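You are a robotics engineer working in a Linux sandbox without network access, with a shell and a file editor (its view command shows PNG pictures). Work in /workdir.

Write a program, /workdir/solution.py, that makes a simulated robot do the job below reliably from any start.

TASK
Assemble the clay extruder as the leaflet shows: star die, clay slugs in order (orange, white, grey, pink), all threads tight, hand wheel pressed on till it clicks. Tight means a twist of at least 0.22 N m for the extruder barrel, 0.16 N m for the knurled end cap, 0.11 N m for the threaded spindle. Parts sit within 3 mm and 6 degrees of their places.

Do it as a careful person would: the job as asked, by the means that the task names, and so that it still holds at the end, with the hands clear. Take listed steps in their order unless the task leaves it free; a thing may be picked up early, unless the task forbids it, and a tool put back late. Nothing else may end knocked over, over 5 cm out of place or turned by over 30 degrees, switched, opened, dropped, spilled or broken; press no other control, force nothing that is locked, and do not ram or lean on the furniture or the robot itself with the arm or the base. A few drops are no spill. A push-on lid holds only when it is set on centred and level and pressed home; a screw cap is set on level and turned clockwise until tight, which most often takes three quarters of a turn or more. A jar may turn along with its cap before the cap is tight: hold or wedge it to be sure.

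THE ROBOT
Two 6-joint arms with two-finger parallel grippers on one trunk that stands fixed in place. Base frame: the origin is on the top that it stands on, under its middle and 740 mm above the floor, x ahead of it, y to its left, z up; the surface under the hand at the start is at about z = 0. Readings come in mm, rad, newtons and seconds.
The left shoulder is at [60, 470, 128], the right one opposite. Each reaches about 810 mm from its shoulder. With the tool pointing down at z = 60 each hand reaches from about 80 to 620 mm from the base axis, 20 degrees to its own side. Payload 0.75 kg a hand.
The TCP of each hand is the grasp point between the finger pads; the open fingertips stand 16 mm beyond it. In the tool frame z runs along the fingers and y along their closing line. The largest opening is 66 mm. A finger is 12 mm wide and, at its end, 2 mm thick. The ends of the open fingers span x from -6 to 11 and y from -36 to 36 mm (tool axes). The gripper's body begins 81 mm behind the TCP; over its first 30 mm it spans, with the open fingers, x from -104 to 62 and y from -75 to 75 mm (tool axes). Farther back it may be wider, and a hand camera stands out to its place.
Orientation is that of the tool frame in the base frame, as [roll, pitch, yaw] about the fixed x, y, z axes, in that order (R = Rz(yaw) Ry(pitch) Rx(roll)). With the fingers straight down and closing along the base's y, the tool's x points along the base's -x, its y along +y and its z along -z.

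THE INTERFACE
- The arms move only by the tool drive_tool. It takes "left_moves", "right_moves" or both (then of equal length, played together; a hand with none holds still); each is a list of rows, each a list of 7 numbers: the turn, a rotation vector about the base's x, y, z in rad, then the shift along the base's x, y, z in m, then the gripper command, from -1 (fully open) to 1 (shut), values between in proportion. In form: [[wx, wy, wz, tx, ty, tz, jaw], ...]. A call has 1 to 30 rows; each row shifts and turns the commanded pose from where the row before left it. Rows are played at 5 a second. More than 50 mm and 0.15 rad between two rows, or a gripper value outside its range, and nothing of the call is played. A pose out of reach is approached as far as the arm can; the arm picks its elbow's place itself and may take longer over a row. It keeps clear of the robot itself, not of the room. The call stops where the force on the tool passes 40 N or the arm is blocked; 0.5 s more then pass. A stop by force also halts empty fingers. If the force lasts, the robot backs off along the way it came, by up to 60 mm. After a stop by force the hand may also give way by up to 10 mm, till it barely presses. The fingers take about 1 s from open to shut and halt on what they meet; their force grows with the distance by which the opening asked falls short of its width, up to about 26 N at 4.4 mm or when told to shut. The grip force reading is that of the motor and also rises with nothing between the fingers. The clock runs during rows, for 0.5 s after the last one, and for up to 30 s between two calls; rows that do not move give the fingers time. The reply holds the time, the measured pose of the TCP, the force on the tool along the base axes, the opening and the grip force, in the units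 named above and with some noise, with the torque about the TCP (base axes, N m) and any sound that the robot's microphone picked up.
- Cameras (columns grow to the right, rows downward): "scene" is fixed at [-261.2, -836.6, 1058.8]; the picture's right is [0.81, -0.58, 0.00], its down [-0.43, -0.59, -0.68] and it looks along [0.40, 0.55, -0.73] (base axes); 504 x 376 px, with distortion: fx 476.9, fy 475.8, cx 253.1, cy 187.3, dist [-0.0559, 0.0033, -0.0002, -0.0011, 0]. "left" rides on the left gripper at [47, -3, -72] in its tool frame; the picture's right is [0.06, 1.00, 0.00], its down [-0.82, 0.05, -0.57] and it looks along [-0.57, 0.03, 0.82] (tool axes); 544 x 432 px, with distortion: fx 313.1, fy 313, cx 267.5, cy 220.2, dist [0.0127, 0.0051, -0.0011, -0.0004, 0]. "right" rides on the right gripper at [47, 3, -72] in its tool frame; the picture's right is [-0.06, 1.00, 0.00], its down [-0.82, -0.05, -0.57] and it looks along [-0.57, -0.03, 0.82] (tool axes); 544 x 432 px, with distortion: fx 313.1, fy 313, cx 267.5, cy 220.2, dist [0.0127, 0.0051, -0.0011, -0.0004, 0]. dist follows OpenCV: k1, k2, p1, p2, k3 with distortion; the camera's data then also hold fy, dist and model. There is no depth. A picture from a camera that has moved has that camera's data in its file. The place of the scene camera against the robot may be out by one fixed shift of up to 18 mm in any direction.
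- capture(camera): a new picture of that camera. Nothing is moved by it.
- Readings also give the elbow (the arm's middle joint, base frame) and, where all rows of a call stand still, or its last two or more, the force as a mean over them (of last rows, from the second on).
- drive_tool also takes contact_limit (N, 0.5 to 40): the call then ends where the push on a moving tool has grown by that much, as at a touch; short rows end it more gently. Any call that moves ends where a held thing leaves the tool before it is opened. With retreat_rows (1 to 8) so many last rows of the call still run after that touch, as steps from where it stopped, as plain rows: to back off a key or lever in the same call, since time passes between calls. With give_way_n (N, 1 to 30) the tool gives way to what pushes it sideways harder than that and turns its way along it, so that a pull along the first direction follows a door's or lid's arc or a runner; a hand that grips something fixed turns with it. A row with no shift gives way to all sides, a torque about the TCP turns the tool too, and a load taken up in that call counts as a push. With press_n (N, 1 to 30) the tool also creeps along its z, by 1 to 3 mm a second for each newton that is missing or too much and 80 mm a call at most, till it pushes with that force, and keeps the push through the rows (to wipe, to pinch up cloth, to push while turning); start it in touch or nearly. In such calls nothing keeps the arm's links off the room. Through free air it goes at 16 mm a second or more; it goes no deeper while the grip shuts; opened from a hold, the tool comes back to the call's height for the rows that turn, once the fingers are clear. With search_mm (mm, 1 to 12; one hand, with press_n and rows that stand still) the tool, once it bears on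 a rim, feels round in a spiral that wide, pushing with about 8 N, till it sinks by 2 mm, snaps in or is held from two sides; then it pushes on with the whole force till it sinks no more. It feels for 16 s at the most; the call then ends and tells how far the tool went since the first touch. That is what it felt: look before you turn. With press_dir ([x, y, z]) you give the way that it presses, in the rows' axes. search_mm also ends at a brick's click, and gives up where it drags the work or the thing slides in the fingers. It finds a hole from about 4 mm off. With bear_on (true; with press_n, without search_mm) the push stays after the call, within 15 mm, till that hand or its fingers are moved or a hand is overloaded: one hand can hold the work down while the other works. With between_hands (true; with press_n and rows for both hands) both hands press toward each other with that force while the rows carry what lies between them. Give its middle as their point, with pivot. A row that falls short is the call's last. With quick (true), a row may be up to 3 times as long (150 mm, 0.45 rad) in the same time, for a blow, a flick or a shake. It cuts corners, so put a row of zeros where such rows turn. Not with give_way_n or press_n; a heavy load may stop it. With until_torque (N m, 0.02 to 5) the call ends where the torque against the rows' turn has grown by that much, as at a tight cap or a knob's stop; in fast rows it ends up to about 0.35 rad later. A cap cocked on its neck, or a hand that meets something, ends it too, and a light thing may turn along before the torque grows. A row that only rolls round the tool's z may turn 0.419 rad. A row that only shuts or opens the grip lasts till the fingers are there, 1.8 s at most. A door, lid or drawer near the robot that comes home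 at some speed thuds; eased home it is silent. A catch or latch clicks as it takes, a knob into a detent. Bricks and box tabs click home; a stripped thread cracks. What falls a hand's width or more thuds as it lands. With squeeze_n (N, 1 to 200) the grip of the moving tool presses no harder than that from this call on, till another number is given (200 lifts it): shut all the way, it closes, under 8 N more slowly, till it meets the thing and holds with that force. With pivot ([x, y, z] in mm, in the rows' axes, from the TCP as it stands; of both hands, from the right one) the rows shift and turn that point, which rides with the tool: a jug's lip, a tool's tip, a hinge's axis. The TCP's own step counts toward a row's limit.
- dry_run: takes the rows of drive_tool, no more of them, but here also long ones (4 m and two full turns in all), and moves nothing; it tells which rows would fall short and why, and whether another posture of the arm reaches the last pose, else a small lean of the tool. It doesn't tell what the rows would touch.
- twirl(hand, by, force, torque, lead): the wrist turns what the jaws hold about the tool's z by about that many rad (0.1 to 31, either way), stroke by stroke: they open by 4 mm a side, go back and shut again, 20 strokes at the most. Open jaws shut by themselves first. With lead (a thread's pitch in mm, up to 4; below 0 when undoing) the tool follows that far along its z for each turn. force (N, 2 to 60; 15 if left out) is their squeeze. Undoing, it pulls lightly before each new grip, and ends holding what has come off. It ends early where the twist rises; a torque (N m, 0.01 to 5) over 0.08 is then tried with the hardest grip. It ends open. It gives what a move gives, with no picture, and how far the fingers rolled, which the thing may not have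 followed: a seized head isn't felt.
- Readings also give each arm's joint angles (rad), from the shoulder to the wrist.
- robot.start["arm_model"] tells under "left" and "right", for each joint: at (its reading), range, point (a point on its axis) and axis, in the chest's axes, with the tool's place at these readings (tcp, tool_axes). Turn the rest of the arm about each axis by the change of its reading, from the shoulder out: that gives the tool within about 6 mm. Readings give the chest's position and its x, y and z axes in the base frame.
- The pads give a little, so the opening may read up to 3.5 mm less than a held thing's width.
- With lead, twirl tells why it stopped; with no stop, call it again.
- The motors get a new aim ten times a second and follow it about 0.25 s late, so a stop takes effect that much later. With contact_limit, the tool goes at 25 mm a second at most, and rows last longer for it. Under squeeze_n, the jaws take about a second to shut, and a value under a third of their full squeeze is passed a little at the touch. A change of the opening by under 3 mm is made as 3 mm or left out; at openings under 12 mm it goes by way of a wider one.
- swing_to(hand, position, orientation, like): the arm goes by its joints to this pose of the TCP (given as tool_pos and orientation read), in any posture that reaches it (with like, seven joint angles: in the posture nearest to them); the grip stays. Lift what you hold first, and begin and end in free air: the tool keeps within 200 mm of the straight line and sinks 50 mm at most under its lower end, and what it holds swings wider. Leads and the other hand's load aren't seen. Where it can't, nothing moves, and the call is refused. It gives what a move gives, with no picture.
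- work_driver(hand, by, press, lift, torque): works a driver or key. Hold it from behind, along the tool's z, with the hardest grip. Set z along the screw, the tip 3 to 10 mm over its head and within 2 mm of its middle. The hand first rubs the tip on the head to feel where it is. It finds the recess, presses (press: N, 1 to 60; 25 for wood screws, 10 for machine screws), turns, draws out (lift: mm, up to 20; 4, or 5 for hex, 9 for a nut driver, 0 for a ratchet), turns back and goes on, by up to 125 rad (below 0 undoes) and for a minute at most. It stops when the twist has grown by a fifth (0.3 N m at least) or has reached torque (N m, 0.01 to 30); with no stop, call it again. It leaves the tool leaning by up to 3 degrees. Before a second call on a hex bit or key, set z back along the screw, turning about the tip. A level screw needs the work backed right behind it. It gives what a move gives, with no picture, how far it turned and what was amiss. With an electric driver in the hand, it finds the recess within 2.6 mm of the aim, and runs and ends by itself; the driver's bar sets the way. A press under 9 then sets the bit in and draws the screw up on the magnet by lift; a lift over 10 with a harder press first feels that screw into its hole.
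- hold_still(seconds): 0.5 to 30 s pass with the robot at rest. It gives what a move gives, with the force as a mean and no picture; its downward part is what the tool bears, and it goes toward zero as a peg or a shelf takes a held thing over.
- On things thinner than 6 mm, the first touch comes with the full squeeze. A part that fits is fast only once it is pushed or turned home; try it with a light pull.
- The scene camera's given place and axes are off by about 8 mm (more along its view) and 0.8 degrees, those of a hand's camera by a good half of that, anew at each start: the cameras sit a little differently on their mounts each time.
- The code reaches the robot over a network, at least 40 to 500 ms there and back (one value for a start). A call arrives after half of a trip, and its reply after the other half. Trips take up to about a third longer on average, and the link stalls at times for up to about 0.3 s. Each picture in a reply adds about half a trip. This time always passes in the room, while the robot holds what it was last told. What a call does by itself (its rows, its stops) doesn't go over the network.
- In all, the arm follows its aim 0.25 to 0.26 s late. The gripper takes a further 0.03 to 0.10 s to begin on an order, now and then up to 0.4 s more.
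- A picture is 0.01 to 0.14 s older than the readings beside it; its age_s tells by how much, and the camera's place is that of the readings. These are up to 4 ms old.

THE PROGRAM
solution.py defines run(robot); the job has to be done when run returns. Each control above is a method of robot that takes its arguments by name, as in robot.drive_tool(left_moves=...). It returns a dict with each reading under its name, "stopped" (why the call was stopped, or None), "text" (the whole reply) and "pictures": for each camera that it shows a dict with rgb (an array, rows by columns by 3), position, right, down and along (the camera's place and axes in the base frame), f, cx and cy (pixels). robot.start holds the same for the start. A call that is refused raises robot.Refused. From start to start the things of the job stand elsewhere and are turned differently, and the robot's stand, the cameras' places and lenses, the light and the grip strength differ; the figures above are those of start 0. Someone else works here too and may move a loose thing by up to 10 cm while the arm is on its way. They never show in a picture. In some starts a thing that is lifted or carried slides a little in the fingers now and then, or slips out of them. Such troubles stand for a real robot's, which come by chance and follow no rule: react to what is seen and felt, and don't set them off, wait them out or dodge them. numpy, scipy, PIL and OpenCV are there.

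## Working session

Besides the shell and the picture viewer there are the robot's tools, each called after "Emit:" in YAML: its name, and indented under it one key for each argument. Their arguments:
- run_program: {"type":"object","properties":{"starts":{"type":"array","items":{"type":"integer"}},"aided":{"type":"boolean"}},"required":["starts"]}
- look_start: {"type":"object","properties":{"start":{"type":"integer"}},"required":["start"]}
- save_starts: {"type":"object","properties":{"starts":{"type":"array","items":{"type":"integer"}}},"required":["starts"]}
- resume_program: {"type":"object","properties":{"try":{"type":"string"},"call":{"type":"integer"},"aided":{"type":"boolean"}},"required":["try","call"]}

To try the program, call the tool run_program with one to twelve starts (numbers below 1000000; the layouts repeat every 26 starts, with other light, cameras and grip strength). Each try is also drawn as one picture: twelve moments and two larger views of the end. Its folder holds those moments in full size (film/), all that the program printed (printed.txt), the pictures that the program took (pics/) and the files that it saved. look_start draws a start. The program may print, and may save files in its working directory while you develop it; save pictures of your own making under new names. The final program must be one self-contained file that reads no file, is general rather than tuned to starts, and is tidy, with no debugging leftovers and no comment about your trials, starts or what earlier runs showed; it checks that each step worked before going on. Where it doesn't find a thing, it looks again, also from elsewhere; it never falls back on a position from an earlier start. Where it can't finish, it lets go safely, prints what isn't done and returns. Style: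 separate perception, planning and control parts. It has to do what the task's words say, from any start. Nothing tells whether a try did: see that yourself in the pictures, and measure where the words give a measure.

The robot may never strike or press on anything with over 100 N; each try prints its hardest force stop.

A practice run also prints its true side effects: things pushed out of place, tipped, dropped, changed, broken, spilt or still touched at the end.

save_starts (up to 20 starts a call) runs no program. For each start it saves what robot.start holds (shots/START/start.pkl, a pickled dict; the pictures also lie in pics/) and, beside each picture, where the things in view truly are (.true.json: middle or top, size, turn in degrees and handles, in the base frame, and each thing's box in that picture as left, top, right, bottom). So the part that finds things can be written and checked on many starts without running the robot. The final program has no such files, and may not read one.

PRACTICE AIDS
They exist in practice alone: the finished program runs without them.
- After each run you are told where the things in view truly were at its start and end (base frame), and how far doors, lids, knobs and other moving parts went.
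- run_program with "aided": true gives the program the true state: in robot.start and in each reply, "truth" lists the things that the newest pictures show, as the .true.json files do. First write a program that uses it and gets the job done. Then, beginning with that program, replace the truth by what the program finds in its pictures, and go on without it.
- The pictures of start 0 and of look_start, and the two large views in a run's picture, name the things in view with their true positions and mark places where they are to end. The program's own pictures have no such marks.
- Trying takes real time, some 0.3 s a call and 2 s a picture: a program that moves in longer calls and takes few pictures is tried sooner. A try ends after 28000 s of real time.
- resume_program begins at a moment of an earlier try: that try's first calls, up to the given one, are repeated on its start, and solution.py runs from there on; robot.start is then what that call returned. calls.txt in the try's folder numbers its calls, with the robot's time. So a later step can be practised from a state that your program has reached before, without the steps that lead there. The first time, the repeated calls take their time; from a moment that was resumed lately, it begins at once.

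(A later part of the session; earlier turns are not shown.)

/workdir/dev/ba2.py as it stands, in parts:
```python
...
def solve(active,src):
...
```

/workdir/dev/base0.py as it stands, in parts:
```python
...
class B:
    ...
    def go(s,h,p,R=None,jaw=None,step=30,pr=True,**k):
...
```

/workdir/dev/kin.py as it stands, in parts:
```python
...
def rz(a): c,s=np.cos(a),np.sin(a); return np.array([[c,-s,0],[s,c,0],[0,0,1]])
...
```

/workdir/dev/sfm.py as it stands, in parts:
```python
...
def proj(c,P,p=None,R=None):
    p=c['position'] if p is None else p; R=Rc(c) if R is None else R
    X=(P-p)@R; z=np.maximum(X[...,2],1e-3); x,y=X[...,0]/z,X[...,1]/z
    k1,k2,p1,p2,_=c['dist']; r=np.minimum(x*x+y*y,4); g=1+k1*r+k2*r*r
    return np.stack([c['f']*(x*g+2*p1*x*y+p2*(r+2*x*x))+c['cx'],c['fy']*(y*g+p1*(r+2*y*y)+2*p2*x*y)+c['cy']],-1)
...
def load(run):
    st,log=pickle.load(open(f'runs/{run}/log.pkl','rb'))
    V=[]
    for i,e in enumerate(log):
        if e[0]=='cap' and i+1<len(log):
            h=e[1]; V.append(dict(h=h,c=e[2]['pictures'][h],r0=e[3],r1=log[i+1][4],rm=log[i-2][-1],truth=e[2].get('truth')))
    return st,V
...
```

View /workdir/out/a.png

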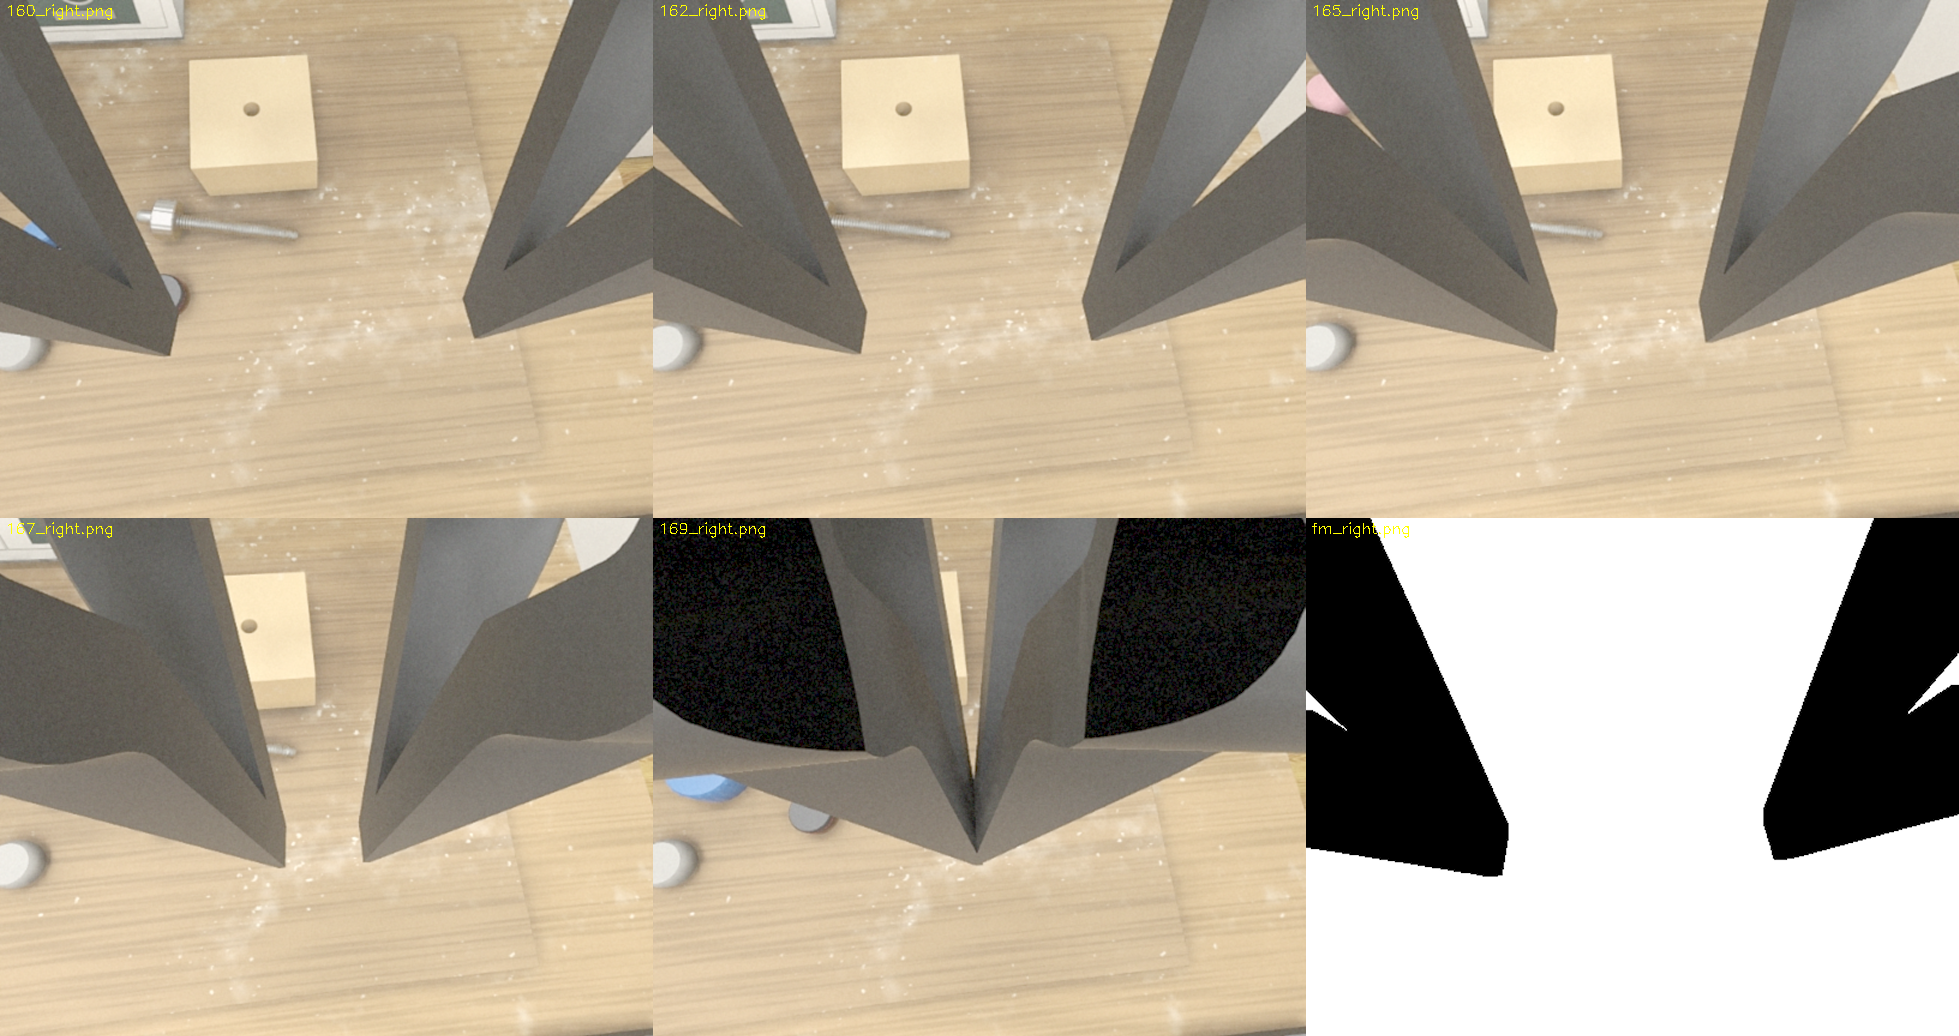

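```bash
cd /workdir; cat > dev/fing.py <<'E'
import sys; sys.path.insert(0,'dev')
import importlib, io, contextlib
from scipy.ndimage import map_coordinates
cams=[]
for run in ('005_start1','005_start4','005_start7'):
    sys.argv=['x',run]; src=open('dev/ba2.py').read().split("for name,act,src in")[0]; g={}; exec(src,g)
    x,r=g['solve'](g['base']+[13,14,15,16],'q'); print(run,x[:,g['base']])
    st,V=g['load'](run)
    for i,h in enumerate(('right','left')):
        T=g['TT'](g['np'].eye(3),g['MOUNT'][h][0])@g['E'](x[i,6:12])@g['TT'](g['MOUNT'][h][1])
        cams.append((h,T,[(v['c'],v['r0'][h+'_gripper_width']) for v in V[38*i+32:38*i+36]]))
from sfm import *
pickle.dump(cams,open('out/fcams.pkl','wb'))
E
python3 dev/fing.py; cat > dev/fing2.py <<'E'
import sys; sys.path.insert(0,'dev')
from sfm import *
from scipy.ndimage import map_coordinates
cams=pickle.load(open('out/fcams.pkl','rb'))
F0=np.array([[-16,3,-30],[-4,0,15],[9,0,15],[17,22,-30.]])
def pose(i,x):
    T=cams[i][1]; d=x[12+7*i:19+7*i]; Z=rz(np.radians(d[6]))
    return Z@(T[:3,3]+d[:3]),Z@Rot.from_rotvec(np.radians(d[3:6])).as_matrix()@T[:3,:3]
def lines(i,x,c,w):
    F=x[:12].reshape(4,3); p,R=pose(i,x); out=[]
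    for s in (1,-1):
        G=(F+[0,w/2,0])*[1,s,1]
        for a,b,t in ((1,0,np.linspace(.05,.9,24)),(1,2,np.linspace(.2,.8,6)),(2,3,np.linspace(.05,.7,16))):
            P=G[a]+t[:,None]*(G[b]-G[a]); u=proj(c,P,p,R)-.5; d=proj(c,P+.01*(G[b]-G[a]),p,R)-.5-u
            n=np.c_[d[:,1],-d[:,0]]/np.linalg.norm(d,axis=1)[:,None]*s*(1 if b==0 else -1)
            out.append(np.c_[u,n])
    return np.vstack(out)
x=np.r_[F0.ravel(),np.zeros(42)]
for i in range(6):
    T=cams[i][1]; x[12+7*i+6]=np.degrees(np.arctan2(-T[1,0],T[0,0]))%360*0 + ((90+3.43*(1 if cams[i][0]=='right' else -1))-np.degrees(np.arctan2(T[1,0],T[0,0])))
print(x[18::7])
for it,rng in enumerate((30,20,10,5,3,3)):
    ob=[]
    for i,(h,T,L) in enumerate(cams):
        for c,w in L:
            g=cv2.GaussianBlur(c['rgb'].astype(np.float32).mean(2),(0,0),0.8); l=lines(i,x,c,w); t=np.arange(-rng,rng+.01,.25)
            U=l[:,None,:2]+t[None,:,None]*l[:,None,2:]; p=map_coordinates(g,[U[...,1],U[...,0]],order=3,mode='nearest')
            d=np.gradient(p,axis=1); k=np.clip((d/(p+10)).argmax(1),6,len(t)-7); a=np.arange(len(k))
            k=np.array([kk-5+d[j,kk-5:kk+6].argmax() for j,kk in enumerate(k)])
            sub=.5*(d[a,k-1]-d[a,k+1])/(d[a,k-1]-2*d[a,k]+d[a,k+1]-1e-9)
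            e=l[:,:2]+(t[k]+.25*np.clip(sub,-1,1))[:,None]*l[:,2:]; ok=(e[:,0]>3)&(e[:,0]<540)&(e[:,1]>3)&(e[:,1]<428)&(d[a,k]>1)
            ob.append((i,c,w,e,ok))
    def f(x,raw=False):
        r=[]
        for i,c,w,e,ok in ob:
            l=lines(i,x,c,w); r.append((((l[:,:2]-e)*l[:,2:]).sum(1))[ok])
        if raw: return r
        return np.r_[np.concatenate(r),(x[12:].reshape(6,7)*[2,2,2,10,10,10,0.01]).ravel(),(x[[2,11]]+30)*10]
    x=least_squares(f,x,loss='cauchy',f_scale=max(rng/8,.4),max_nfev=15).x
    print(np.median(np.abs(np.concatenate(f(x,True)))))
print(x[:12].reshape(4,3)); print(x[12:].reshape(6,7)); print(np.array([np.median(r) for r in f(x,True)]).reshape(6,4))
for i in range(6):
    p,R=pose(i,x); print(cams[i][0],p,Rot.from_matrix(R).as_euler('xyz',degrees=True))
E
python3 dev/fing2.py
```

```text
005_start1 [[-0.27 -0.33  0.2   0.39  1.2  -8.02 -0.79  9.28  0.11 -0.02  2.65]
 [-0.23 -0.55  0.83  1.27 -0.18 -5.58  1.89  1.83  0.18 -0.13 -2.83]]
005_start4 [[ 0.3  -0.63 -0.1   2.57 -0.61  3.26 -0.59 -4.62  0.    0.22 -2.38]
 [-1.09 -0.51  0.74  0.37  3.63 -1.86  2.71 -5.44 -0.12 -0.23  1.94]]
005_start7 [[-0.67 -0.15  0.11  1.57 -2.28 -6.   -2.13  4.23  0.27  0.5  -3.11]
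 [-1.16 -0.01 -0.17  2.78 -1.61 -5.    2.49  3.74 -0.1   0.05  0.39]]
[-2.65  2.83  2.38 -1.94  3.12 -0.39]
6.4195004801520135
6.367620615115111
2.2766457551046773
0.8047543778643129
0.49965971080440125
0.5437926638263307
[[ -1.01  -0.03 -30.  ]
 [ -6.21   8.77   8.33]
 [-11.79 -74.43 131.22]
 [ 31.05 -13.03 -30.  ]]
[[  9.24  -0.04 -29.61  -1.21   0.64   0.    -0.12]
 [  0.19  -1.3    0.12  -0.01  -0.85   0.    -0.75]
 [ -5.58   0.32  -3.62  -0.     0.01  -0.     0.27]
 [ -1.12  -1.6   -0.58   0.    -1.81   0.    -9.25]
 [  8.56  15.33 -31.18  11.78  -0.01   0.     2.33]
 [ -0.46   1.69  -1.43   1.5   -1.07  -0.    -1.  ]]
[[ 0.18  0.04 -0.1  -0.31]
 [-2.5  -0.14  0.04  0.55]
 [ 0.02  0.07  0.12  0.01]
 [-0.11  0.54 -0.09 -0.4 ]
 [ 1.7  -0.13  1.23 -0.2 ]
 [-1.07  0.14 -0.25  0.22]]
right [ 48.23   2.08 -92.34] [-34.33   1.03  95.97]
left [ 41.57  -2.94 -70.05] [-36.04  -0.27  83.  ]
right [ 44.66   2.95 -80.24] [-34.84  -0.01  91.32]
left [ 43.15  -8.94 -78.02] [-37.11   0.06  79.26]
right [ 48.86  18.2  -98.96] [-34.65 -12.07  92.65]
left [ 41.55   0.45 -69.68] [-36.02  -1.44  85.97]
```

```bash
cd /workdir; python3 - <<'E'
s=open('dev/fing2.py').read()
s=s.replace("for it,rng in enumerate((30,20,10,5,3,3)):","""def draw(x):
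    ims=[]
    for i,(h,T,L) in enumerate(cams):
        c,w=L[i%4]; im=(255*(c['rgb'][...,::-1]/255.)**.6).astype(np.uint8)
        for u in lines(i,x,c,w): cv2.line(im,tuple(np.round(u[:2]).astype(int)),tuple(np.round(u[:2]+5*u[2:]).astype(int)),(0,0,255))
        ims.append(im)
    cv2.imwrite('out/a.png',np.vstack([np.hstack(ims[:3]),np.hstack(ims[3:])]))
SD=[]
for i,(h,T,L) in enumerate(cams):
    for c,w in L:
        m=(cv2.GaussianBlur(c['rgb'],(0,0),1.5).max(2)<80).astype(np.uint8)
        SD.append((i,c,w,cv2.distanceTransform(1-m,cv2.DIST_L2,5)-cv2.distanceTransform(m,cv2.DIST_L2,5)))
def f(x):
    r=[]
    for i,c,w,sd in SD:
        l=lines(i,x,c,w); r.append(map_coordinates(sd,[l[:,1],l[:,0]],order=1,mode='nearest')*((l[:,0]>0)&(l[:,0]<543)&(l[:,1]<431)))
    return np.r_[np.concatenate(r),(x[12:].reshape(6,7)*[20,20,20,100,100,100,10]).ravel(),(x[[2,11]]+30)*10,(x[:12]-F0.ravel())*.5]
x=least_squares(f,x,loss='soft_l1',max_nfev=30).x; print(x[:12].reshape(4,3)); draw(x)
for it,rng in enumerate((5,3,3,3)):""")
open('dev/fing2.py','w').write(s)
E
python3 dev/fing2.py
```

```text
[-2.65  2.83  2.38 -1.94  3.12 -0.39]
[[-17.27   4.36 -28.83]
 [ -2.85   0.85  15.89]
 [  8.39  -0.26  15.94]
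 [ 17.45  22.42 -30.31]]
0.29446911851299856
0.8843337648057235
1.3637618397399058
1.5170281635172183
[[-16.07   3.28 -30.  ]
 [ -2.59  -1.68  16.22]
 [ 10.66  -1.36  16.14]
 [ 17.82  23.52 -30.  ]]
[[ 0.03 -0.02  0.8   0.   -0.    0.   -3.09]
 [ 0.06 -0.02  0.05  0.    0.01  0.    2.66]
 [ 0.04 -0.33 -1.1   0.   -0.    0.    1.56]
 [-0.12  0.35 -0.04 -0.   -0.01 -0.   -1.76]
 [ 0.05 -0.08 -0.04  0.    0.    0.    3.65]
 [-0.12 -0.09  0.    0.01 -0.    0.   -0.7 ]]
[[-0.62  0.21 -0.09  0.18]
 [-0.24 -0.02 -0.1   0.42]
 [-0.    0.04  1.23  1.39]
 [ 0.3  -0.03 -0.05 -0.14]
 [ 0.22 -0.39  0.16  1.  ]
 [ 0.79  0.24 -0.77  0.39]]
right [ 39.07   0.09 -61.92] [-35.1   -0.11  93.  ]
left [ 41.48   0.8  -70.12] [-35.18  -0.19  86.4 ]
right [ 50.22   3.44 -77.72] [-34.85  -0.01  92.61]
left [ 45.01  -1.32 -77.48] [-35.31   0.11  86.75]
right [ 40.91   3.41 -67.82] [-34.57  -0.29  93.97]
left [ 41.87  -1.11 -68.26] [-35.03   0.1   86.26]
```

View /workdir/out/a.png

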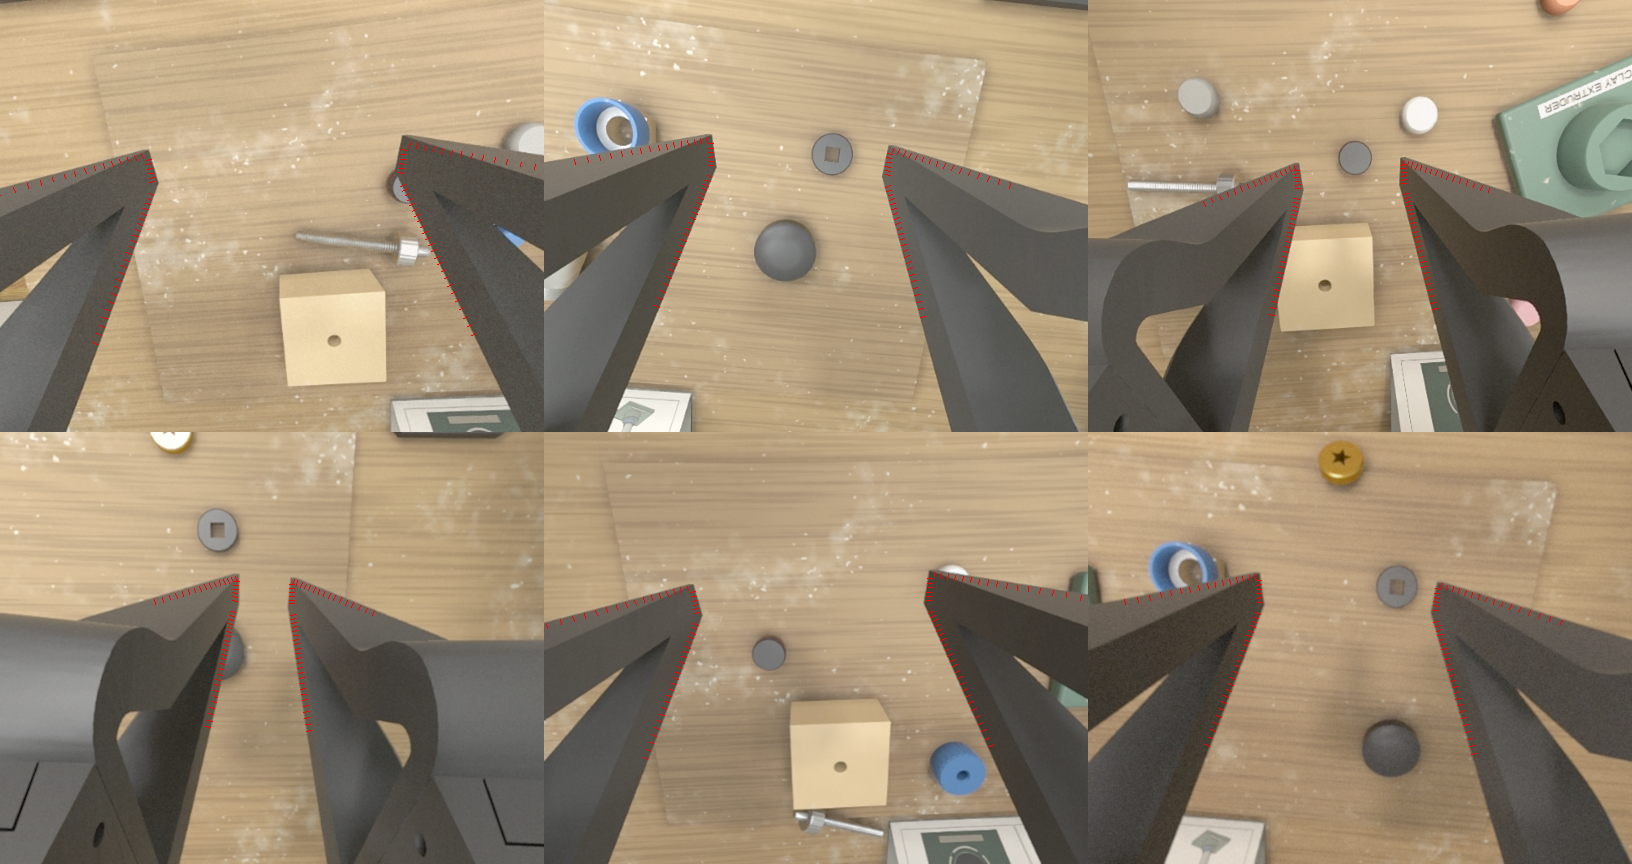

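```bash
cd /workdir; sed -i 's/\*s\*(1 if b==0 else -1)/*s*(-1 if b==0 else 1)/; s/max(2)<80/max(2)<100/; s/enumerate((5,3,3,3))/enumerate((8,5,3,3,3))/' dev/fing2.py; python3 dev/fing2.py
```

```text
[-2.65  2.83  2.38 -1.94  3.12 -0.39]
[[-18.09   4.37 -29.43]
 [ -2.34   0.28  15.4 ]
 [  8.24  -0.07  16.6 ]
 [ 17.    23.53 -29.98]]
0.12176021048068225
0.12103205690859932
0.11851008942512331
0.11881510874180398
0.11853031703330132
[[-18.23   4.61 -30.  ]
 [ -1.35  -0.13  15.75]
 [  8.78   0.08  16.41]
 [ 17.33  23.12 -30.  ]]
[[-0.02  0.21  0.05  0.13  0.03 -0.   -2.62]
 [-0.14  0.1   0.44 -0.11  0.   -0.    2.84]
 [ 0.25  0.34 -1.82  0.16 -0.02 -0.    2.2 ]
 [ 0.08  0.    0.73 -0.09 -0.02 -0.   -2.2 ]
 [ 0.   -0.01 -0.29  0.11  0.03  0.    3.31]
 [-0.05  0.07 -0.06 -0.11 -0.01 -0.    0.01]]
[[ 0.07 -0.1   0.05 -0.14]
 [ 0.09 -0.1   0.02  0.15]
 [ 0.01 -0.01  0.   -0.01]
 [-0.01  0.01  0.02  0.08]
 [-0.    0.11 -0.16  0.04]
 [-0.05  0.18 -0.08 -0.05]]
right [ 39.03   0.64 -62.68] [-35.07  -0.24  93.46]
left [ 41.28   1.04 -69.73] [-35.2   -0.08  86.58]
right [ 50.37   4.69 -78.44] [-34.87  -0.17  93.24]
left [ 45.18  -2.03 -76.7 ] [-35.33   0.2   86.31]
right [ 40.88   3.23 -68.07] [-34.55  -0.4   93.63]
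left [ 41.94  -0.44 -68.32] [-35.05   0.21  86.97]
```

```bash
cd /workdir; mkdir -p dev/src; cat > dev/src/10_geometry.py <<'E'
"""Assembles the clay extruder with two arms and their hand cameras.

The file has four parts: models (geometry, robot, things), perception, planning and control.
Lengths are in mm, angles in rad, poses are 4 x 4 matrices in the base frame.
"""
import itertools
from dataclasses import dataclass, field

import cv2
import numpy as np
from scipy.optimize import least_squares
from scipy.spatial.transform import Rotation


class Trouble(Exception):
    """A step did not work; the message tells what was seen or felt."""


# ======================================================================================
# Models: geometry
# ======================================================================================

DEG = np.pi / 180
UP = np.array([0.0, 0.0, 1.0])


def rot_y(a):
    c, s = np.cos(a), np.sin(a)
    return np.array([[c, 0, s], [0, 1, 0], [-s, 0, c]])


def rot_z(a):
    c, s = np.cos(a), np.sin(a)
    return np.array([[c, -s, 0], [s, c, 0], [0, 0, 1]])


def rot_vec(w):
    return cv2.Rodrigues(np.asarray(w, float))[0]


def vec_rot(R):
    return Rotation.from_matrix(R).as_rotvec()


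def pose(p=(0, 0, 0), R=np.eye(3)):
    T = np.eye(4)
    T[:3, :3], T[:3, 3] = R, p
    return T


def inverse(T):
    return pose(-T[:3, :3].T @ T[:3, 3], T[:3, :3].T)


def apply(T, points):
    return np.asarray(points, float) @ T[:3, :3].T + T[:3, 3]


def shifted(T, by):
    return pose(T[:3, 3] + by, T[:3, :3])


def unit(v):
    return v / np.maximum(np.linalg.norm(v, axis=-1, keepdims=True), 1e-9)


def angle_between(a, b):
    return float(np.arccos(np.clip(unit(a) @ unit(b), -1, 1)))


def wrap(a, period=2 * np.pi):
    return (a + period / 2) % period - period / 2


def turn_onto(a, b):
    """The smallest rotation that takes direction a to direction b."""
    axis = np.cross(a, b)
    if np.linalg.norm(axis) < 1e-6:
        axis = np.cross(a, [0.6, 0.8, 0.0])
    return rot_vec(unit(axis) * angle_between(a, b))


def yaw_of(T):
    return float(np.arctan2(T[1, 0], T[0, 0]))


def tilt_of(T):
    return angle_between(T[:3, 2], UP)


def pointing_down(yaw, lean=0.0):
    """Tool axes with the camera looking towards yaw and the fingers leaning that way."""
    return rot_z(yaw) @ rot_y(np.pi - lean)

E
cat > dev/src/20_robot.py <<'E'

# ======================================================================================
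# Models: the robot
# ======================================================================================

SIDES = {"right": 1, "left": -1}
UPPER_ARM = np.array([60.0, 0.0, 300.0])
FOREARM, HAND = 300.0, 200.0
FULL_OPENING, FINGERTIP = 66.0, 16.0
PAD_X = 3.0  # the middle of the pads along the tool's x
# Outline of a shut finger as its camera sees it: front edge, tip and outer edge.
FINGER_OUTLINE = np.array([[-18.23, 4.61, -30], [-1.35, -0.13, 15.75], [8.78, 0.08, 16.41], [17.33, 23.12, -30]])


class Kinematics:
    """One arm's joints and its camera mount; calibration fills in offsets and mount."""

    def __init__(self, side, start):
        model = start["arm_model"][side]
        self.mirror = SIDES[side]
        self.shoulder = np.array(start["chest position"]) + model["point"][1]
        self.limits = np.delete(np.array(model["range"]), 2, axis=0)
        self.offsets = np.zeros(6)  # true joint angles less the read ones
        roll = Rotation.from_euler("xyz", [-35.0, 0, 90 + 3.43 * self.mirror], degrees=True)
        self.mount = pose([47, 3 * self.mirror, -72], roll.as_matrix())

    def chain(self, q):
        """Elbow, wrist and tool pose at joint angles q."""
        upper = rot_z(self.mirror * q[0]) @ rot_y(q[1])
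        fore = upper @ rot_y(q[2])
        tool = fore @ rot_z(self.mirror * q[3]) @ rot_y(q[4]) @ rot_z(self.mirror * q[5])
        elbow = self.shoulder + upper @ UPPER_ARM
        wrist = elbow + FOREARM * fore[:, 2]
        return elbow, wrist, pose(wrist + HAND * tool[:, 2], tool)

    def tool(self, q):
        return self.chain(q)[2]

    def joints(self, T):
        """Joint angles for a tool pose, elbow up; None if it is too far away."""
        d = T[:3, 3] - HAND * T[:3, 2] - self.shoulder
        upper, bend = np.linalg.norm(UPPER_ARM), np.arctan2(UPPER_ARM[0], UPPER_ARM[2])
        cosine = (d @ d - upper ** 2 - FOREARM ** 2) / (2 * upper * FOREARM)
        if abs(cosine) > 1:
            return None
        knee, azimuth = np.arccos(cosine), np.arctan2(d[1], d[0])
        rise = np.arctan2(np.hypot(d[0], d[1]), d[2])
        rise -= np.arctan2(FOREARM * np.sin(knee), upper + FOREARM * np.cos(knee))
        W = (rot_z(azimuth) @ rot_y(rise + knee)).T @ T[:3, :3]
        return np.array([self.mirror * azimuth, rise - bend, knee + bend,
                         self.mirror * np.arctan2(W[1, 2], W[0, 2]), np.arccos(np.clip(W[2, 2], -1, 1)),
                         self.mirror * np.arctan2(W[2, 1], -W[2, 0])])

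    def ease(self, q):
        """How far (rad) a posture is from joint limits, full stretch and a straight wrist."""
        if q is None:
            return -1.0
        to_limits = np.minimum(q - self.limits[:, 0], self.limits[:, 1] - q).min()
        return float(min(to_limits - 0.1, q[2] - 0.5, q[4] - 0.3, 2.0 - abs(q[3]), q[0] + 0.6, 1.75 - q[0]))

    def reaches(self, T):
        return self.ease(self.joints(T)) > 0

    def bearing(self, point):
        """Direction and level distance of a point from the shoulder."""
        d = np.asarray(point)[:2] - self.shoulder[:2]
        return float(np.arctan2(d[1], d[0])), float(np.hypot(*d))

    def around_shoulder(self, azimuth, radius, height, turn=0.0, lean=0.0):
        """A tool pose given in polar terms; angles count towards the other arm."""
        azimuth, turn = self.mirror * azimuth, self.mirror * turn
        p = self.shoulder[:2] + radius * np.array([np.cos(azimuth), np.sin(azimuth)])
        return pose([*p, height], pointing_down(azimuth + turn, lean))

E
cat > dev/build.py <<'E'
import sys,glob
# build.py [dev file ...] : concatenates the sources (and dev extras) into solution.py
txt=''.join(open(f).read() for f in sorted(glob.glob('/workdir/dev/src/*.py')))
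open('/workdir/dev/lib.py','w').write(txt)
for f in sys.argv[1:]: txt+='\n\n'+open(f).read()
open('/workdir/solution.py','w').write(txt)
E
python3 dev/build.py; cat > dev/t5.py <<'E'
import sys; sys.path.insert(0,'dev')
from lib import *
import pickle, sfm
np.set_printoptions(precision=2,suppress=True,linewidth=200)
st,V=sfm.load('005_start4')
K={h:Kinematics(h,st) for h in SIDES}
def T(r,h): return pose(r[h+'_tool_pos'],Rotation.from_euler('xyz',r[h+'_orientation']).as_matrix())
for h in SIDES:
    W=[v for v in V if v['h']==h][:32]
    d=np.degrees([K[h].joints(T(v['r0'],h))-np.delete(v['r0'][h+'_joint angles'],2) for v in W]); print(d.mean(0),d.std(0))
    d=np.array([np.array(v['r1'][h+'_tool_pos'])-v['r0'][h+'_tool_pos'] for v in W]); print('creep',d.std(0))
k=K['right']; c=V[0]['c']; fm=cv2.imread('out/fm_right.png',0)>0
xs=np.arange(70,600,15); ys=np.arange(-500,60,15); G=np.array([[x,y,15] for x in xs for y in ys if np.hypot(x-60,y+470)>150 and (x<520 or y<-200) and np.hypot(x,y)>70])
def cov(T):
    C=T@k.mount; uv=sfm.proj(c,G,C[:3,3],C[:3,:3]); d=G-C[:3,3]
    ok=(uv[:,0]>25)&(uv[:,0]<519)&(uv[:,1]>25)&(uv[:,1]<407)&(d@C[:3,2]>0)
    u=np.clip(uv,0,[543,431]).astype(int); ok&=fm2[u[:,1],u[:,0]]>0
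    return ok&(np.hypot(d[:,0],d[:,1])<-d[:,2]*0.95)
fm2=cv2.erode(fm.astype(np.uint8),np.ones((25,25)))
C=[]
for az in range(0,91,10):
  for r in (240,300,360,420,470):
    for z in (200,250):
      for tn in (-60,-30,0,30,60):
        for ln in (-30,-15,0):
            P=k.around_shoulder(az*DEG,r,z,tn*DEG,ln*DEG)
            if k.ease(k.joints(P))>0.1 and P[0,3]<450 and P[1,3]<-40 and np.hypot(P[0,3],P[1,3])>200: C.append(((az,r,z,tn,ln),cov(P)))
A=np.array([c[1] for c in C]).astype(int); rng=np.random.default_rng(0)
val=np.array([0,10,16,18,18.5]+[18.5]*10)
for N in (6,7,8):
  best=None
  for rep in range(6):
    S=list(rng.integers(len(C),size=N))
    for it in range(4*N):
        i=it%N; base=A[S].sum(0)-A[S[i]]; S[i]=int(val[base+A].sum(1).argmax())
    sc=val[A[S].sum(0)].sum()
    if best is None or sc>best[0]: best=(sc,S)
  S=best[1]; print(N,sorted(C[i][0] for i in S),np.bincount(A[S].sum(0)), G[A[S].sum(0)==0][:,:2].tolist()[:12])
E
python3 dev/t5.py
```

```text
[ 0.   -0.1   0.03  0.01  0.03  0.06] [0.03 0.05 0.06 0.05 0.08 0.04]
creep [0.1  0.11 0.1 ]
[-0.01 -0.08  0.04  0.02  0.03  0.05] [0.04 0.05 0.08 0.05 0.06 0.05]
creep [0.11 0.12 0.09]
6 [(0, 300, 250, 30, -15), (20, 300, 250, -30, -15), (40, 420, 250, 60, -15), (50, 240, 250, 60, -30), (60, 360, 250, -60, -30), (60, 360, 250, 60, -30)] [ 18 190 487 318 124  22] [[70, 10], [70, 25], [70, 40], [70, 55], [85, 25], [85, 40], [85, 55], [220, -470], [490, -80], [490, 55], [505, -125], [505, -110]]
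7 [(20, 300, 250, -30, -15), (20, 360, 250, -60, -30), (20, 360, 250, 60, -30), (40, 420, 250, 60, -15), (50, 360, 250, 30, -15), (70, 240, 250, 0, -15), (70, 360, 250, 60, -30)] [ 12  98 441 373 146  56  33] [[325, -500], [490, -110], [490, -95], [490, -80], [490, 55], [505, -110], [505, -95], [505, -80], [505, -65], [505, -50], [505, -35], [505, 55]]
8 [(0, 300, 250, 30, -15), (20, 300, 250, -30, -15), (20, 360, 250, 60, -30), (40, 420, 250, 60, -15), (40, 470, 250, 60, 0), (60, 360, 250, -60, -30), (70, 240, 250, 0, -15), (70, 300, 250, 30, -15)] [  0  72 301 559 158  42  25   2] []
```

```bash
cd /workdir; cat > dev/src/40_views.py <<'E'

# ======================================================================================
# Perception: pictures and self-calibration
# ======================================================================================


def sample(image, uv):
    """Bilinear lookup at pixel places of any shape."""
    flat = np.asarray(uv, np.float32).reshape(-1, 2)
    rows = np.resize(flat, (-(-len(flat) // 1024), 1024, 2))
    values = cv2.remap(image, rows, None, cv2.INTER_LINEAR, borderMode=cv2.BORDER_REPLICATE)
    return values.reshape(-1, *image.shape[2:])[:len(flat)].reshape(*np.shape(uv)[:-1], *image.shape[2:])


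def ground_grid(x_range, y_range, step, z):
    x, y = np.meshgrid(np.arange(*x_range, step), np.arange(*y_range, step), indexing="ij")
    return np.stack([x, y, np.full(x.shape, z)], -1).astype(np.float32)


class View:
    """A picture of a hand camera with the posture that it was taken from."""

    def __init__(self, picture, kin, read_joints, opening):
        self.rgb = np.ascontiguousarray(picture["rgb"])
        self.focal = np.array([picture["f"], picture.get("fy", picture["f"])])
        self.middle = np.array([picture["cx"], picture["cy"]]) - 0.5
        self.dist = np.array(picture.get("dist", np.zeros(5)), float)
        self.kin, self.read_joints, self.opening = kin, read_joints, opening
        self.smooth = cv2.GaussianBlur(self.rgb.astype(np.float32), (0, 0), 0.8)
        self.place()

    def place(self):
        """Takes over the arm's present calibration and masks the fingers."""
        self.tool = self.kin.tool(self.read_joints + self.kin.offsets)
        self.camera = self.tool @ self.kin.mount
        self.eye = self.camera[:3, 3]
        self.open_area = np.ones(self.rgb.shape[:2], np.uint8)
        front, tip_front, tip_back, back = FINGER_OUTLINE
        outline = np.array([front + 0.7 * (front - tip_front), tip_front, tip_back, back,
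                            back + [0, 90, 0], front + [-12, 90, -30]]) + [0, self.opening / 2, 0]
        for side in (1, -1):
            corners = self.project(apply(self.tool, outline * [1, side, 1]), distorted=False)
            cv2.fillPoly(self.open_area, [np.round(corners).astype(np.int32)], 0)
        self.open_area = cv2.erode(self.open_area, np.ones((7, 7)), borderValue=0)

    def project(self, points, camera=None, distorted=True):
        camera = self.camera if camera is None else camera
        local = (points - camera[:3, 3]) @ camera[:3, :3]
        xy = local[..., :2] / np.maximum(local[..., 2:], 1e-3)
        if distorted:
            xy = np.clip(xy, -3, 3)
            x, y = xy[..., 0], xy[..., 1]
            k1, k2, p1, p2, _ = self.dist
            r = x * x + y * y
            gain = 1 + r * (k1 + k2 * r)
            xy = np.stack([x * gain + 2 * p1 * x * y + p2 * (r + 2 * x * x),
                           y * gain + 2 * p2 * x * y + p1 * (r + 2 * y * y)], -1)
        return xy * self.focal + self.middle

    def directions(self, uv):
        """Unit rays through pixels, in the camera's own axes."""
        K = np.array([[self.focal[0], 0, self.middle[0]], [0, self.focal[1], self.middle[1]], [0, 0, 1]])
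        xy = cv2.undistortPoints(np.asarray(uv, float).reshape(-1, 1, 2), K, self.dist).reshape(-1, 2)
        return unit(np.c_[xy, np.ones(len(xy))])

    def shows(self, uv):
        return sample(self.open_area, uv) > 0


def finger_edges(view, mount):
    """Pixels along both fingers' outlines and the outward normals there."""
    points, ahead, signs = [], [], []
    for side in (1, -1):
        outline = (FINGER_OUTLINE + [0, view.opening / 2, 0]) * [1, side, 1]
        for a, b, steps in ((0, 1, np.linspace(0.1, 0.95, 24)), (1, 2, np.linspace(0.2, 0.8, 6)),
                            (2, 3, np.linspace(0.05, 0.7, 16))):
            points.append(outline[a] + steps[:, None] * (outline[b] - outline[a]))
            ahead.append(points[-1] + unit(outline[b] - outline[a]))
            signs += [side] * len(steps)
    uv = view.project(np.vstack(points), mount)
    along = unit(view.project(np.vstack(ahead), mount) - uv)
    return uv, np.c_[along[:, 1], -along[:, 0]] * np.array(signs)[:, None]


def peak_offset(before, at, after):
    """Where a parabola through three samples peaks, from the middle one."""
    return np.clip(0.5 * (before - after) / np.minimum(before - 2 * at + after, -1e-9), -1, 1)


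def find_fingers(views):
    """Locates the fingers in one hand's pictures: a first mount and their outline's pixels."""
    view = views[0]
    image = np.median([v.smooth.mean(2) for v in views], axis=0).astype(np.float32)
    logs = np.log(image + 10)

    def contrast(mount, gap):
        uv, normal = finger_edges(view, mount)
        return np.minimum(sample(logs, uv + gap * normal) - sample(logs, uv - gap * normal), 0.8).sum()

    mount = view.kin.mount
    for steps, gap in (((np.arange(-10, 11, 2), np.arange(-10, 11, 2), np.arange(-18, 19, 3)), 6),
                       ((np.arange(-2, 2.1, 0.7), np.arange(-2, 2.1, 0.7), np.arange(-4, 4.1, 1)), 2.5)):
        mount = max((mount @ pose(d) for d in itertools.product(*steps)), key=lambda m: contrast(m, gap))
    uv, normal = finger_edges(view, mount)
    reach = np.arange(-6, 6.1, 0.5)
    slope = np.gradient(sample(image, uv[:, None] + reach[:, None] * normal[:, None]), axis=1)
    slope = cv2.GaussianBlur(slope, (5, 1), 1.0)
    best, rows = 1 + slope[:, 1:-1].argmax(1), np.arange(len(uv))
    fine = peak_offset(slope[rows, best - 1], slope[rows, best], slope[rows, best + 1])
    edge = uv + (reach[best] + 0.5 * fine)[:, None] * normal
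    inside = np.all((edge > 6) & (edge < np.array(image.shape[::-1]) - 7), axis=1)
    return mount, edge, inside & (slope[rows, best] > 1)


def track_grain(views, search):
    """Follows specks of the table from picture to picture: rows of view, track, u, v."""
    step, half = 0.8, 14
    grid = ground_grid((60, 640), (-560, 520), step, BOARD[2])
    flats = []
    for view in views:
        uv = view.project(grid).astype(np.float32)
        r, g, b = cv2.split(cv2.GaussianBlur(view.smooth, (0, 0), 2))
        wood = cv2.morphologyEx(((r > 1.06 * g) & (g > 1.04 * b)).astype(np.uint8), cv2.MORPH_CLOSE, np.ones((9, 9)))
        usable = cv2.remap(wood * view.open_area, uv, None, cv2.INTER_NEAREST)
        usable[np.linalg.norm(grid - view.eye, axis=-1) > 500] = 0
        flat = cv2.remap(np.log(view.rgb.mean(2, dtype=np.float32) + 10), uv, None, cv2.INTER_CUBIC)
        flats.append((cv2.GaussianBlur(flat, (0, 0), 1.0) - cv2.GaussianBlur(flat, (0, 0), 5),
                      cv2.erode(usable, np.ones((25, 25)), borderValue=0)))
    rows, count, span = [], 0, half + int(search / step)
    for i, (flat, usable) in enumerate(flats):
        specks = cv2.goodFeaturesToTrack(flat, 70, 0.03, 18, mask=usable, blockSize=7)
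        for col, row in [] if specks is None else specks.reshape(-1, 2).astype(int):
            patch = flat[row - half:row + half + 1, col - half:col + half + 1]
            if patch.shape != (2 * half + 1,) * 2:
                continue
            seen = [(i, grid[row, col])]
            for j, (other, other_usable) in enumerate(flats):
                if j == i or not other_usable[row, col]:
                    continue
                top, left = max(0, row - span), max(0, col - span)
                match = cv2.matchTemplate(other[top:row + span + 1, left:col + span + 1], patch, cv2.TM_CCOEFF_NORMED)
                r, c = np.unravel_index(match.argmax(), match.shape)
                rivals = match.copy()
                rivals[max(0, r - 4):r + 5, max(0, c - 4):c + 5] = 0
                if (match[r, c] > max(0.72, rivals.max() + 0.1) and 0 < r < len(match) - 1
                        and 0 < c < match.shape[1] - 1 and other_usable[top + r + half, left + c + half]):
                    fine = [peak_offset(*match[r - 1:r + 2, c]), peak_offset(*match[r, c - 1:c + 2]), 0]
                    seen.append((j, grid[top + r + half, left + c + half] + step * np.array(fine)))
            if len(seen) > 1:
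                rows += [(j, count, *views[j].project(place)) for j, place in seen]
                count += 1
    return np.array(rows).reshape(-1, 4)


def calibrate(views):
    """Fits both arms' joint offsets and camera mounts to the fingers and the table's grain.

    Returns the tracked specks of the table in the base frame.
    """
    arms = list({id(v.kin): v.kin for v in views}.values())
    arm_of = [arms.index(v.kin) for v in views]
    fingers = []
    for kin in arms:
        own = [v for v in views if v.kin is kin]
        kin.mount, edge, good = find_fingers(own)
        fingers.append((own[0], kin.mount, edge, good))
    spread = np.tile(np.r_[np.array([0.3, 0.3, 0.3, 3, 3, 3]) * DEG, 5, 5, 5, np.full(3, 0.4 * DEG)], len(arms))

    def unpack(x):
        x = (x * spread).reshape(-1, 12)
        return x[:, :6], [f[1] @ pose(d[6:9], rot_vec(d[9:])) for f, d in zip(fingers, x)]

    def intersect(x, levels, trust):
        offsets, mounts = unpack(x)
        cameras = np.array([v.kin.tool(v.read_joints + offsets[a]) @ mounts[a] for v, a in zip(views, arm_of)])
        rays, eyes = np.einsum("nij,nj->ni", cameras[seen_in, :3, :3], local), cameras[seen_in, :3, 3]
        across = np.eye(3) - rays[:, :, None] * rays[:, None, :]
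        A, b = np.add.reduceat(across, first), np.add.reduceat(np.einsum("nij,nj->ni", across, eyes), first)
        A[:, 2, 2] += trust ** 2
        b[:, 2] += trust ** 2 * levels
        points = np.linalg.solve(A, b[..., None])[..., 0]
        return points, np.einsum("nij,nj->ni", across, points[track] - eyes)

    def errors(x, levels, trust):
        points, misses = intersect(x, levels, trust)
        outlines = []
        for (view, _, edge, good), mount in zip(fingers, unpack(x)[1]):
            uv, normal = finger_edges(view, mount)
            outlines.append(((uv - edge) * normal).sum(1)[good])
        return np.concatenate([misses.ravel(), trust * (points[:, 2] - levels), *outlines, 0.5 * x])

    x = np.zeros(len(spread))
    for search, scales in ((45, (8, 2, 0.6)), (12, (0.4,))):
        for view in views:
            view.place()
        rows = track_grain(views, search)
        if len(rows) < 150:
            raise Trouble("the table shows too little grain to calibrate the cameras")
        seen_in, track = rows[:, 0].astype(int), rows[:, 1].astype(int)
        first = np.flatnonzero(np.diff(track, prepend=-1))
        local = np.vstack([views[j].directions(uv) for j, uv in zip(seen_in, rows[:, 2:])])
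        levels, trust = np.full(len(first), BOARD[2] * 0.7), np.full(len(first), 0.05)
        for scale in scales:
            x = least_squares(errors, x, loss="cauchy", f_scale=scale, max_nfev=12, args=(levels, trust)).x
        points, misses = intersect(x, levels, trust)
        levels = np.where(points[:, 2] > BOARD[2] / 2, BOARD[2], 0.0)
        sure = (np.abs(points[:, 2] - levels) < 3) & (np.maximum.reduceat(np.abs(misses).max(1), first) < 1)
        x = least_squares(errors, x, loss="cauchy", f_scale=0.4, max_nfev=12, args=(levels, np.where(sure, 0.5, 0.02))).x
        for kin, offsets, mount in zip(arms, *unpack(x)):
            kin.offsets, kin.mount = offsets, mount
    for view in views:
        view.place()
    if sure.mean() < 0.5:
        raise Trouble("the pictures of the table do not agree with each other")
    return points[sure]

E
cat > dev/src/30_things.py <<'E'

BOARD = np.array([330.0, 880.0, 9.0])

E
cat > dev/src/70_arm.py <<'E'

# ======================================================================================
# Control: one arm
# ======================================================================================

# How far a joint's aim must lead it before friction lets it go.
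DEAD_BAND = np.array([0.28, 0.55, 0.35, 0.10, 0.10, 0.28]) * DEG
OPEN, SHUT = -1.0, 1.0


class Arm:
    """Moves one arm in calibrated coordinates and makes up for its joints' friction."""

    def __init__(self, robot, side):
        self.robot, self.side = robot, side
        self.kin = Kinematics(side, robot.start)
        self.jaw = OPEN
        self.take(robot.start)
        self.aim = self.read_joints.copy()

    def take(self, reply):
        self.reply = reply
        R = Rotation.from_euler("xyz", reply[self.side + "_orientation"]).as_matrix()
        read = np.delete(reply[self.side + "_joint angles"], 2)
        from_pose = self.kin.joints(pose(reply[self.side + "_tool_pos"], R))
        agree = from_pose is not None and np.abs(from_pose - read).max() < 0.02
        self.read_joints = from_pose if agree else read
        return reply

    @property
    def joints(self):
        return self.read_joints + self.kin.offsets

    @property
    def tool(self):
        return self.kin.tool(self.joints)

    @property
    def opening(self):
        return self.reply[self.side + "_gripper_width"]

    @property
    def force(self):
        return np.array(self.reply[self.side + "_force"])

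    def send(self, rows, **options):
        rows = [[float(x) for x in row] for row in rows]
        return self.take(self.robot.drive_tool(**{self.side + "_moves": rows}, **options))

    def still(self, count=1, **options):
        return self.send([[0] * 6 + [self.jaw]] * count, **options)

    def resync(self):
        """In free air the aim lies within the dead band of where the joints are."""
        self.aim = self.read_joints + np.clip(self.aim - self.read_joints, -DEAD_BAND, DEAD_BAND)

    def play(self, aims, rest=0, **options):
        """Plays one row for each aim (read joint angles), then rest rows that stand still."""
        poses = [self.kin.tool(q) for q in [self.aim, *aims]]
        rows = [[*vec_rot(b[:3, :3] @ a[:3, :3].T), *(b[:3, 3] - a[:3, 3]) / 1000, self.jaw]
                for a, b in zip(poses, poses[1:])] + [[0] * 6 + [self.jaw]] * rest
        self.aim = np.array(aims[-1])
        for i in range(0, len(rows), 30):
            if self.send(rows[i:i + 30], **options)["stopped"]:
                self.aim = self.read_joints.copy()
                break
        return self.reply["stopped"]

    def follow(self, path, pace=45.0, rest=0, **options):
        """Runs along a list of true postures, starting and ending gently; pace is mm a row."""
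        corners = np.array([self.aim, *(np.array(path) - self.kin.offsets)])
        corners[-1] += DEAD_BAND * np.clip((corners[-1] - corners[-2]) / DEAD_BAND, -1, 1) * 0.5
        dense = np.vstack([np.linspace(a, b, 2 + int(np.abs(b - a).max() / 0.03))[1:] for a, b in zip(corners, corners[1:])])
        dense = np.vstack([self.aim, dense])
        poses = np.array([self.kin.tool(q) for q in dense])
        shifts = np.linalg.norm(np.diff(poses[:, :3, 3], axis=0), axis=1)
        turns = np.linalg.norm(vec_rot(poses[1:, :3, :3] @ poses[:-1, :3, :3].transpose(0, 2, 1)), axis=1)
        effort = np.r_[0, np.cumsum(np.maximum(shifts / pace, turns / 0.135) + 1e-9)]
        count = int(effort[-1] + 2.0)
        speeds = np.minimum(1, 0.45 * (1 + np.minimum(np.arange(count + 1), np.arange(count + 1)[::-1])))
        marks = np.cumsum(speeds) / speeds.sum() * effort[-1]
        return self.play(np.array([np.interp(marks, effort, q) for q in dense.T]).T, rest, **options)

    def posture(self, T):
        q = self.kin.joints(T)
        if q is None or np.any(q < self.kin.limits[:, 0]) or np.any(q > self.kin.limits[:, 1]):
            raise Trouble(f"the {self.side} arm cannot reach {np.round(T[:3, 3])}")
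        return q

    def settle(self, T, within=1.0, beyond=0.0, tries=8):
        """Brings the point that lies beyond the TCP to its place in T, to within so many mm.

        The big joints stick, so they are only moved while they are well off; the wrist does the rest.
        """
        goal, point = self.posture(T), np.array([0, 0, beyond])
        for attempt in range(tries + 1):
            self.resync()
            q, now = self.joints, self.tool
            miss = (apply(T, point) - apply(now, point)) @ T[:3, :3]
            turn = vec_rot(now[:3, :3].T @ T[:3, :3])
            if attempt == tries or (np.hypot(*miss[:2]) < within and abs(miss[2]) < 0.6 + within
                                    and np.abs(turn).max() < (0.5 + within / 2) * DEG):
                return float(np.linalg.norm(miss))
            step = goal - q
            step[:3] *= np.abs(step[:3]) > (0.08 + 0.04 * within) * DEG
            held = q + step
            wrist = self.kin.chain(held)[1]
            swing = turn_onto(T[:3, 2], apply(T, point) - wrist)
            step[3:] = self.posture(pose(wrist + HAND * swing @ T[:3, 2], swing @ T[:3, :3]))[3:] - q[3:]
            step[3:] *= np.abs(step[3:]) > np.array([0.05, 0.05, 0.25]) * DEG
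            aim = np.where(step != 0, self.read_joints + step + 0.85 * DEAD_BAND * np.sign(step),
                           self.read_joints + 0.4 * (self.aim - self.read_joints))
            count = 2 + int(np.abs(aim - self.aim).max() / 0.02)
            self.play(np.linspace(self.aim, aim, count + 1)[1:])

    def look(self):
        picture = self.robot.capture(camera=self.side)["pictures"][self.side]
        return View(picture, self.kin, self.read_joints, self.opening)

E
cat > dev/devlog.py <<'E'
import pickle, os, sys, time
np.set_printoptions(precision=2,suppress=True,linewidth=200)
_LOG=open('log.txt','a')
def L(*a): print(*a,file=_LOG,flush=True)
SURVEY=[(0, 300, 250, 30, -15), (20, 300, 250, -30, -15), (20, 360, 250, 60, -30), (40, 420, 250, 60, -15), (40, 470, 250, 60, 0), (70, 300, 250, 30, -15), (70, 240, 250, 0, -15), (60, 360, 250, -60, -30)]
E
cat > dev/e1.py <<'E'
def run(robot):
    arms={s:Arm(robot,s) for s in SIDES}; views=[]; out=[]
    for a in arms.values(): a.follow([a.posture(a.kin.around_shoulder(0,280,260))]); a.resync()
    for a in arms.values():
        for az,r,z,t,l in SURVEY:
            a.follow([a.posture(a.kin.around_shoulder(az*DEG,r,z,t*DEG,l*DEG))],rest=2); a.resync()
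            if a.reply['stopped']: print(a.reply['stopped'])
            pic=robot.capture(camera=a.side); out.append((a.side,pic['pictures'][a.side],a.read_joints,a.opening,pic.get('truth')))
        a.follow([a.posture(a.kin.around_shoulder(0,280,260))]); a.resync()
    pickle.dump((robot.start,out),open('survey.pkl','wb'))
    a=arms['right']; rng=np.random.default_rng(0)
    for i in range(3):
        T=a.kin.around_shoulder(rng.uniform(20,60)*DEG,rng.uniform(330,450),rng.uniform(130,220),rng.uniform(-1,1))
        a.follow([a.posture(T)])
        for dz in (0,-15,-5,-5):
            T=shifted(T,[0,0,dz]); es=[]
            for k in range(7):
                es.append(a.tool[:3,3]-T[:3,3]); t0=a.reply['time_s']; a.settle(T,0.3,tries=1)
                if a.reply['time_s']==t0: break
            L(dz,*[np.round(e,1) for e in es],np.degrees(vec_rot(a.tool[:3,:3]@T[:3,:3].T)))
E
python3 dev/build.py dev/devlog.py dev/e1.py
```

```text
(no output)
```

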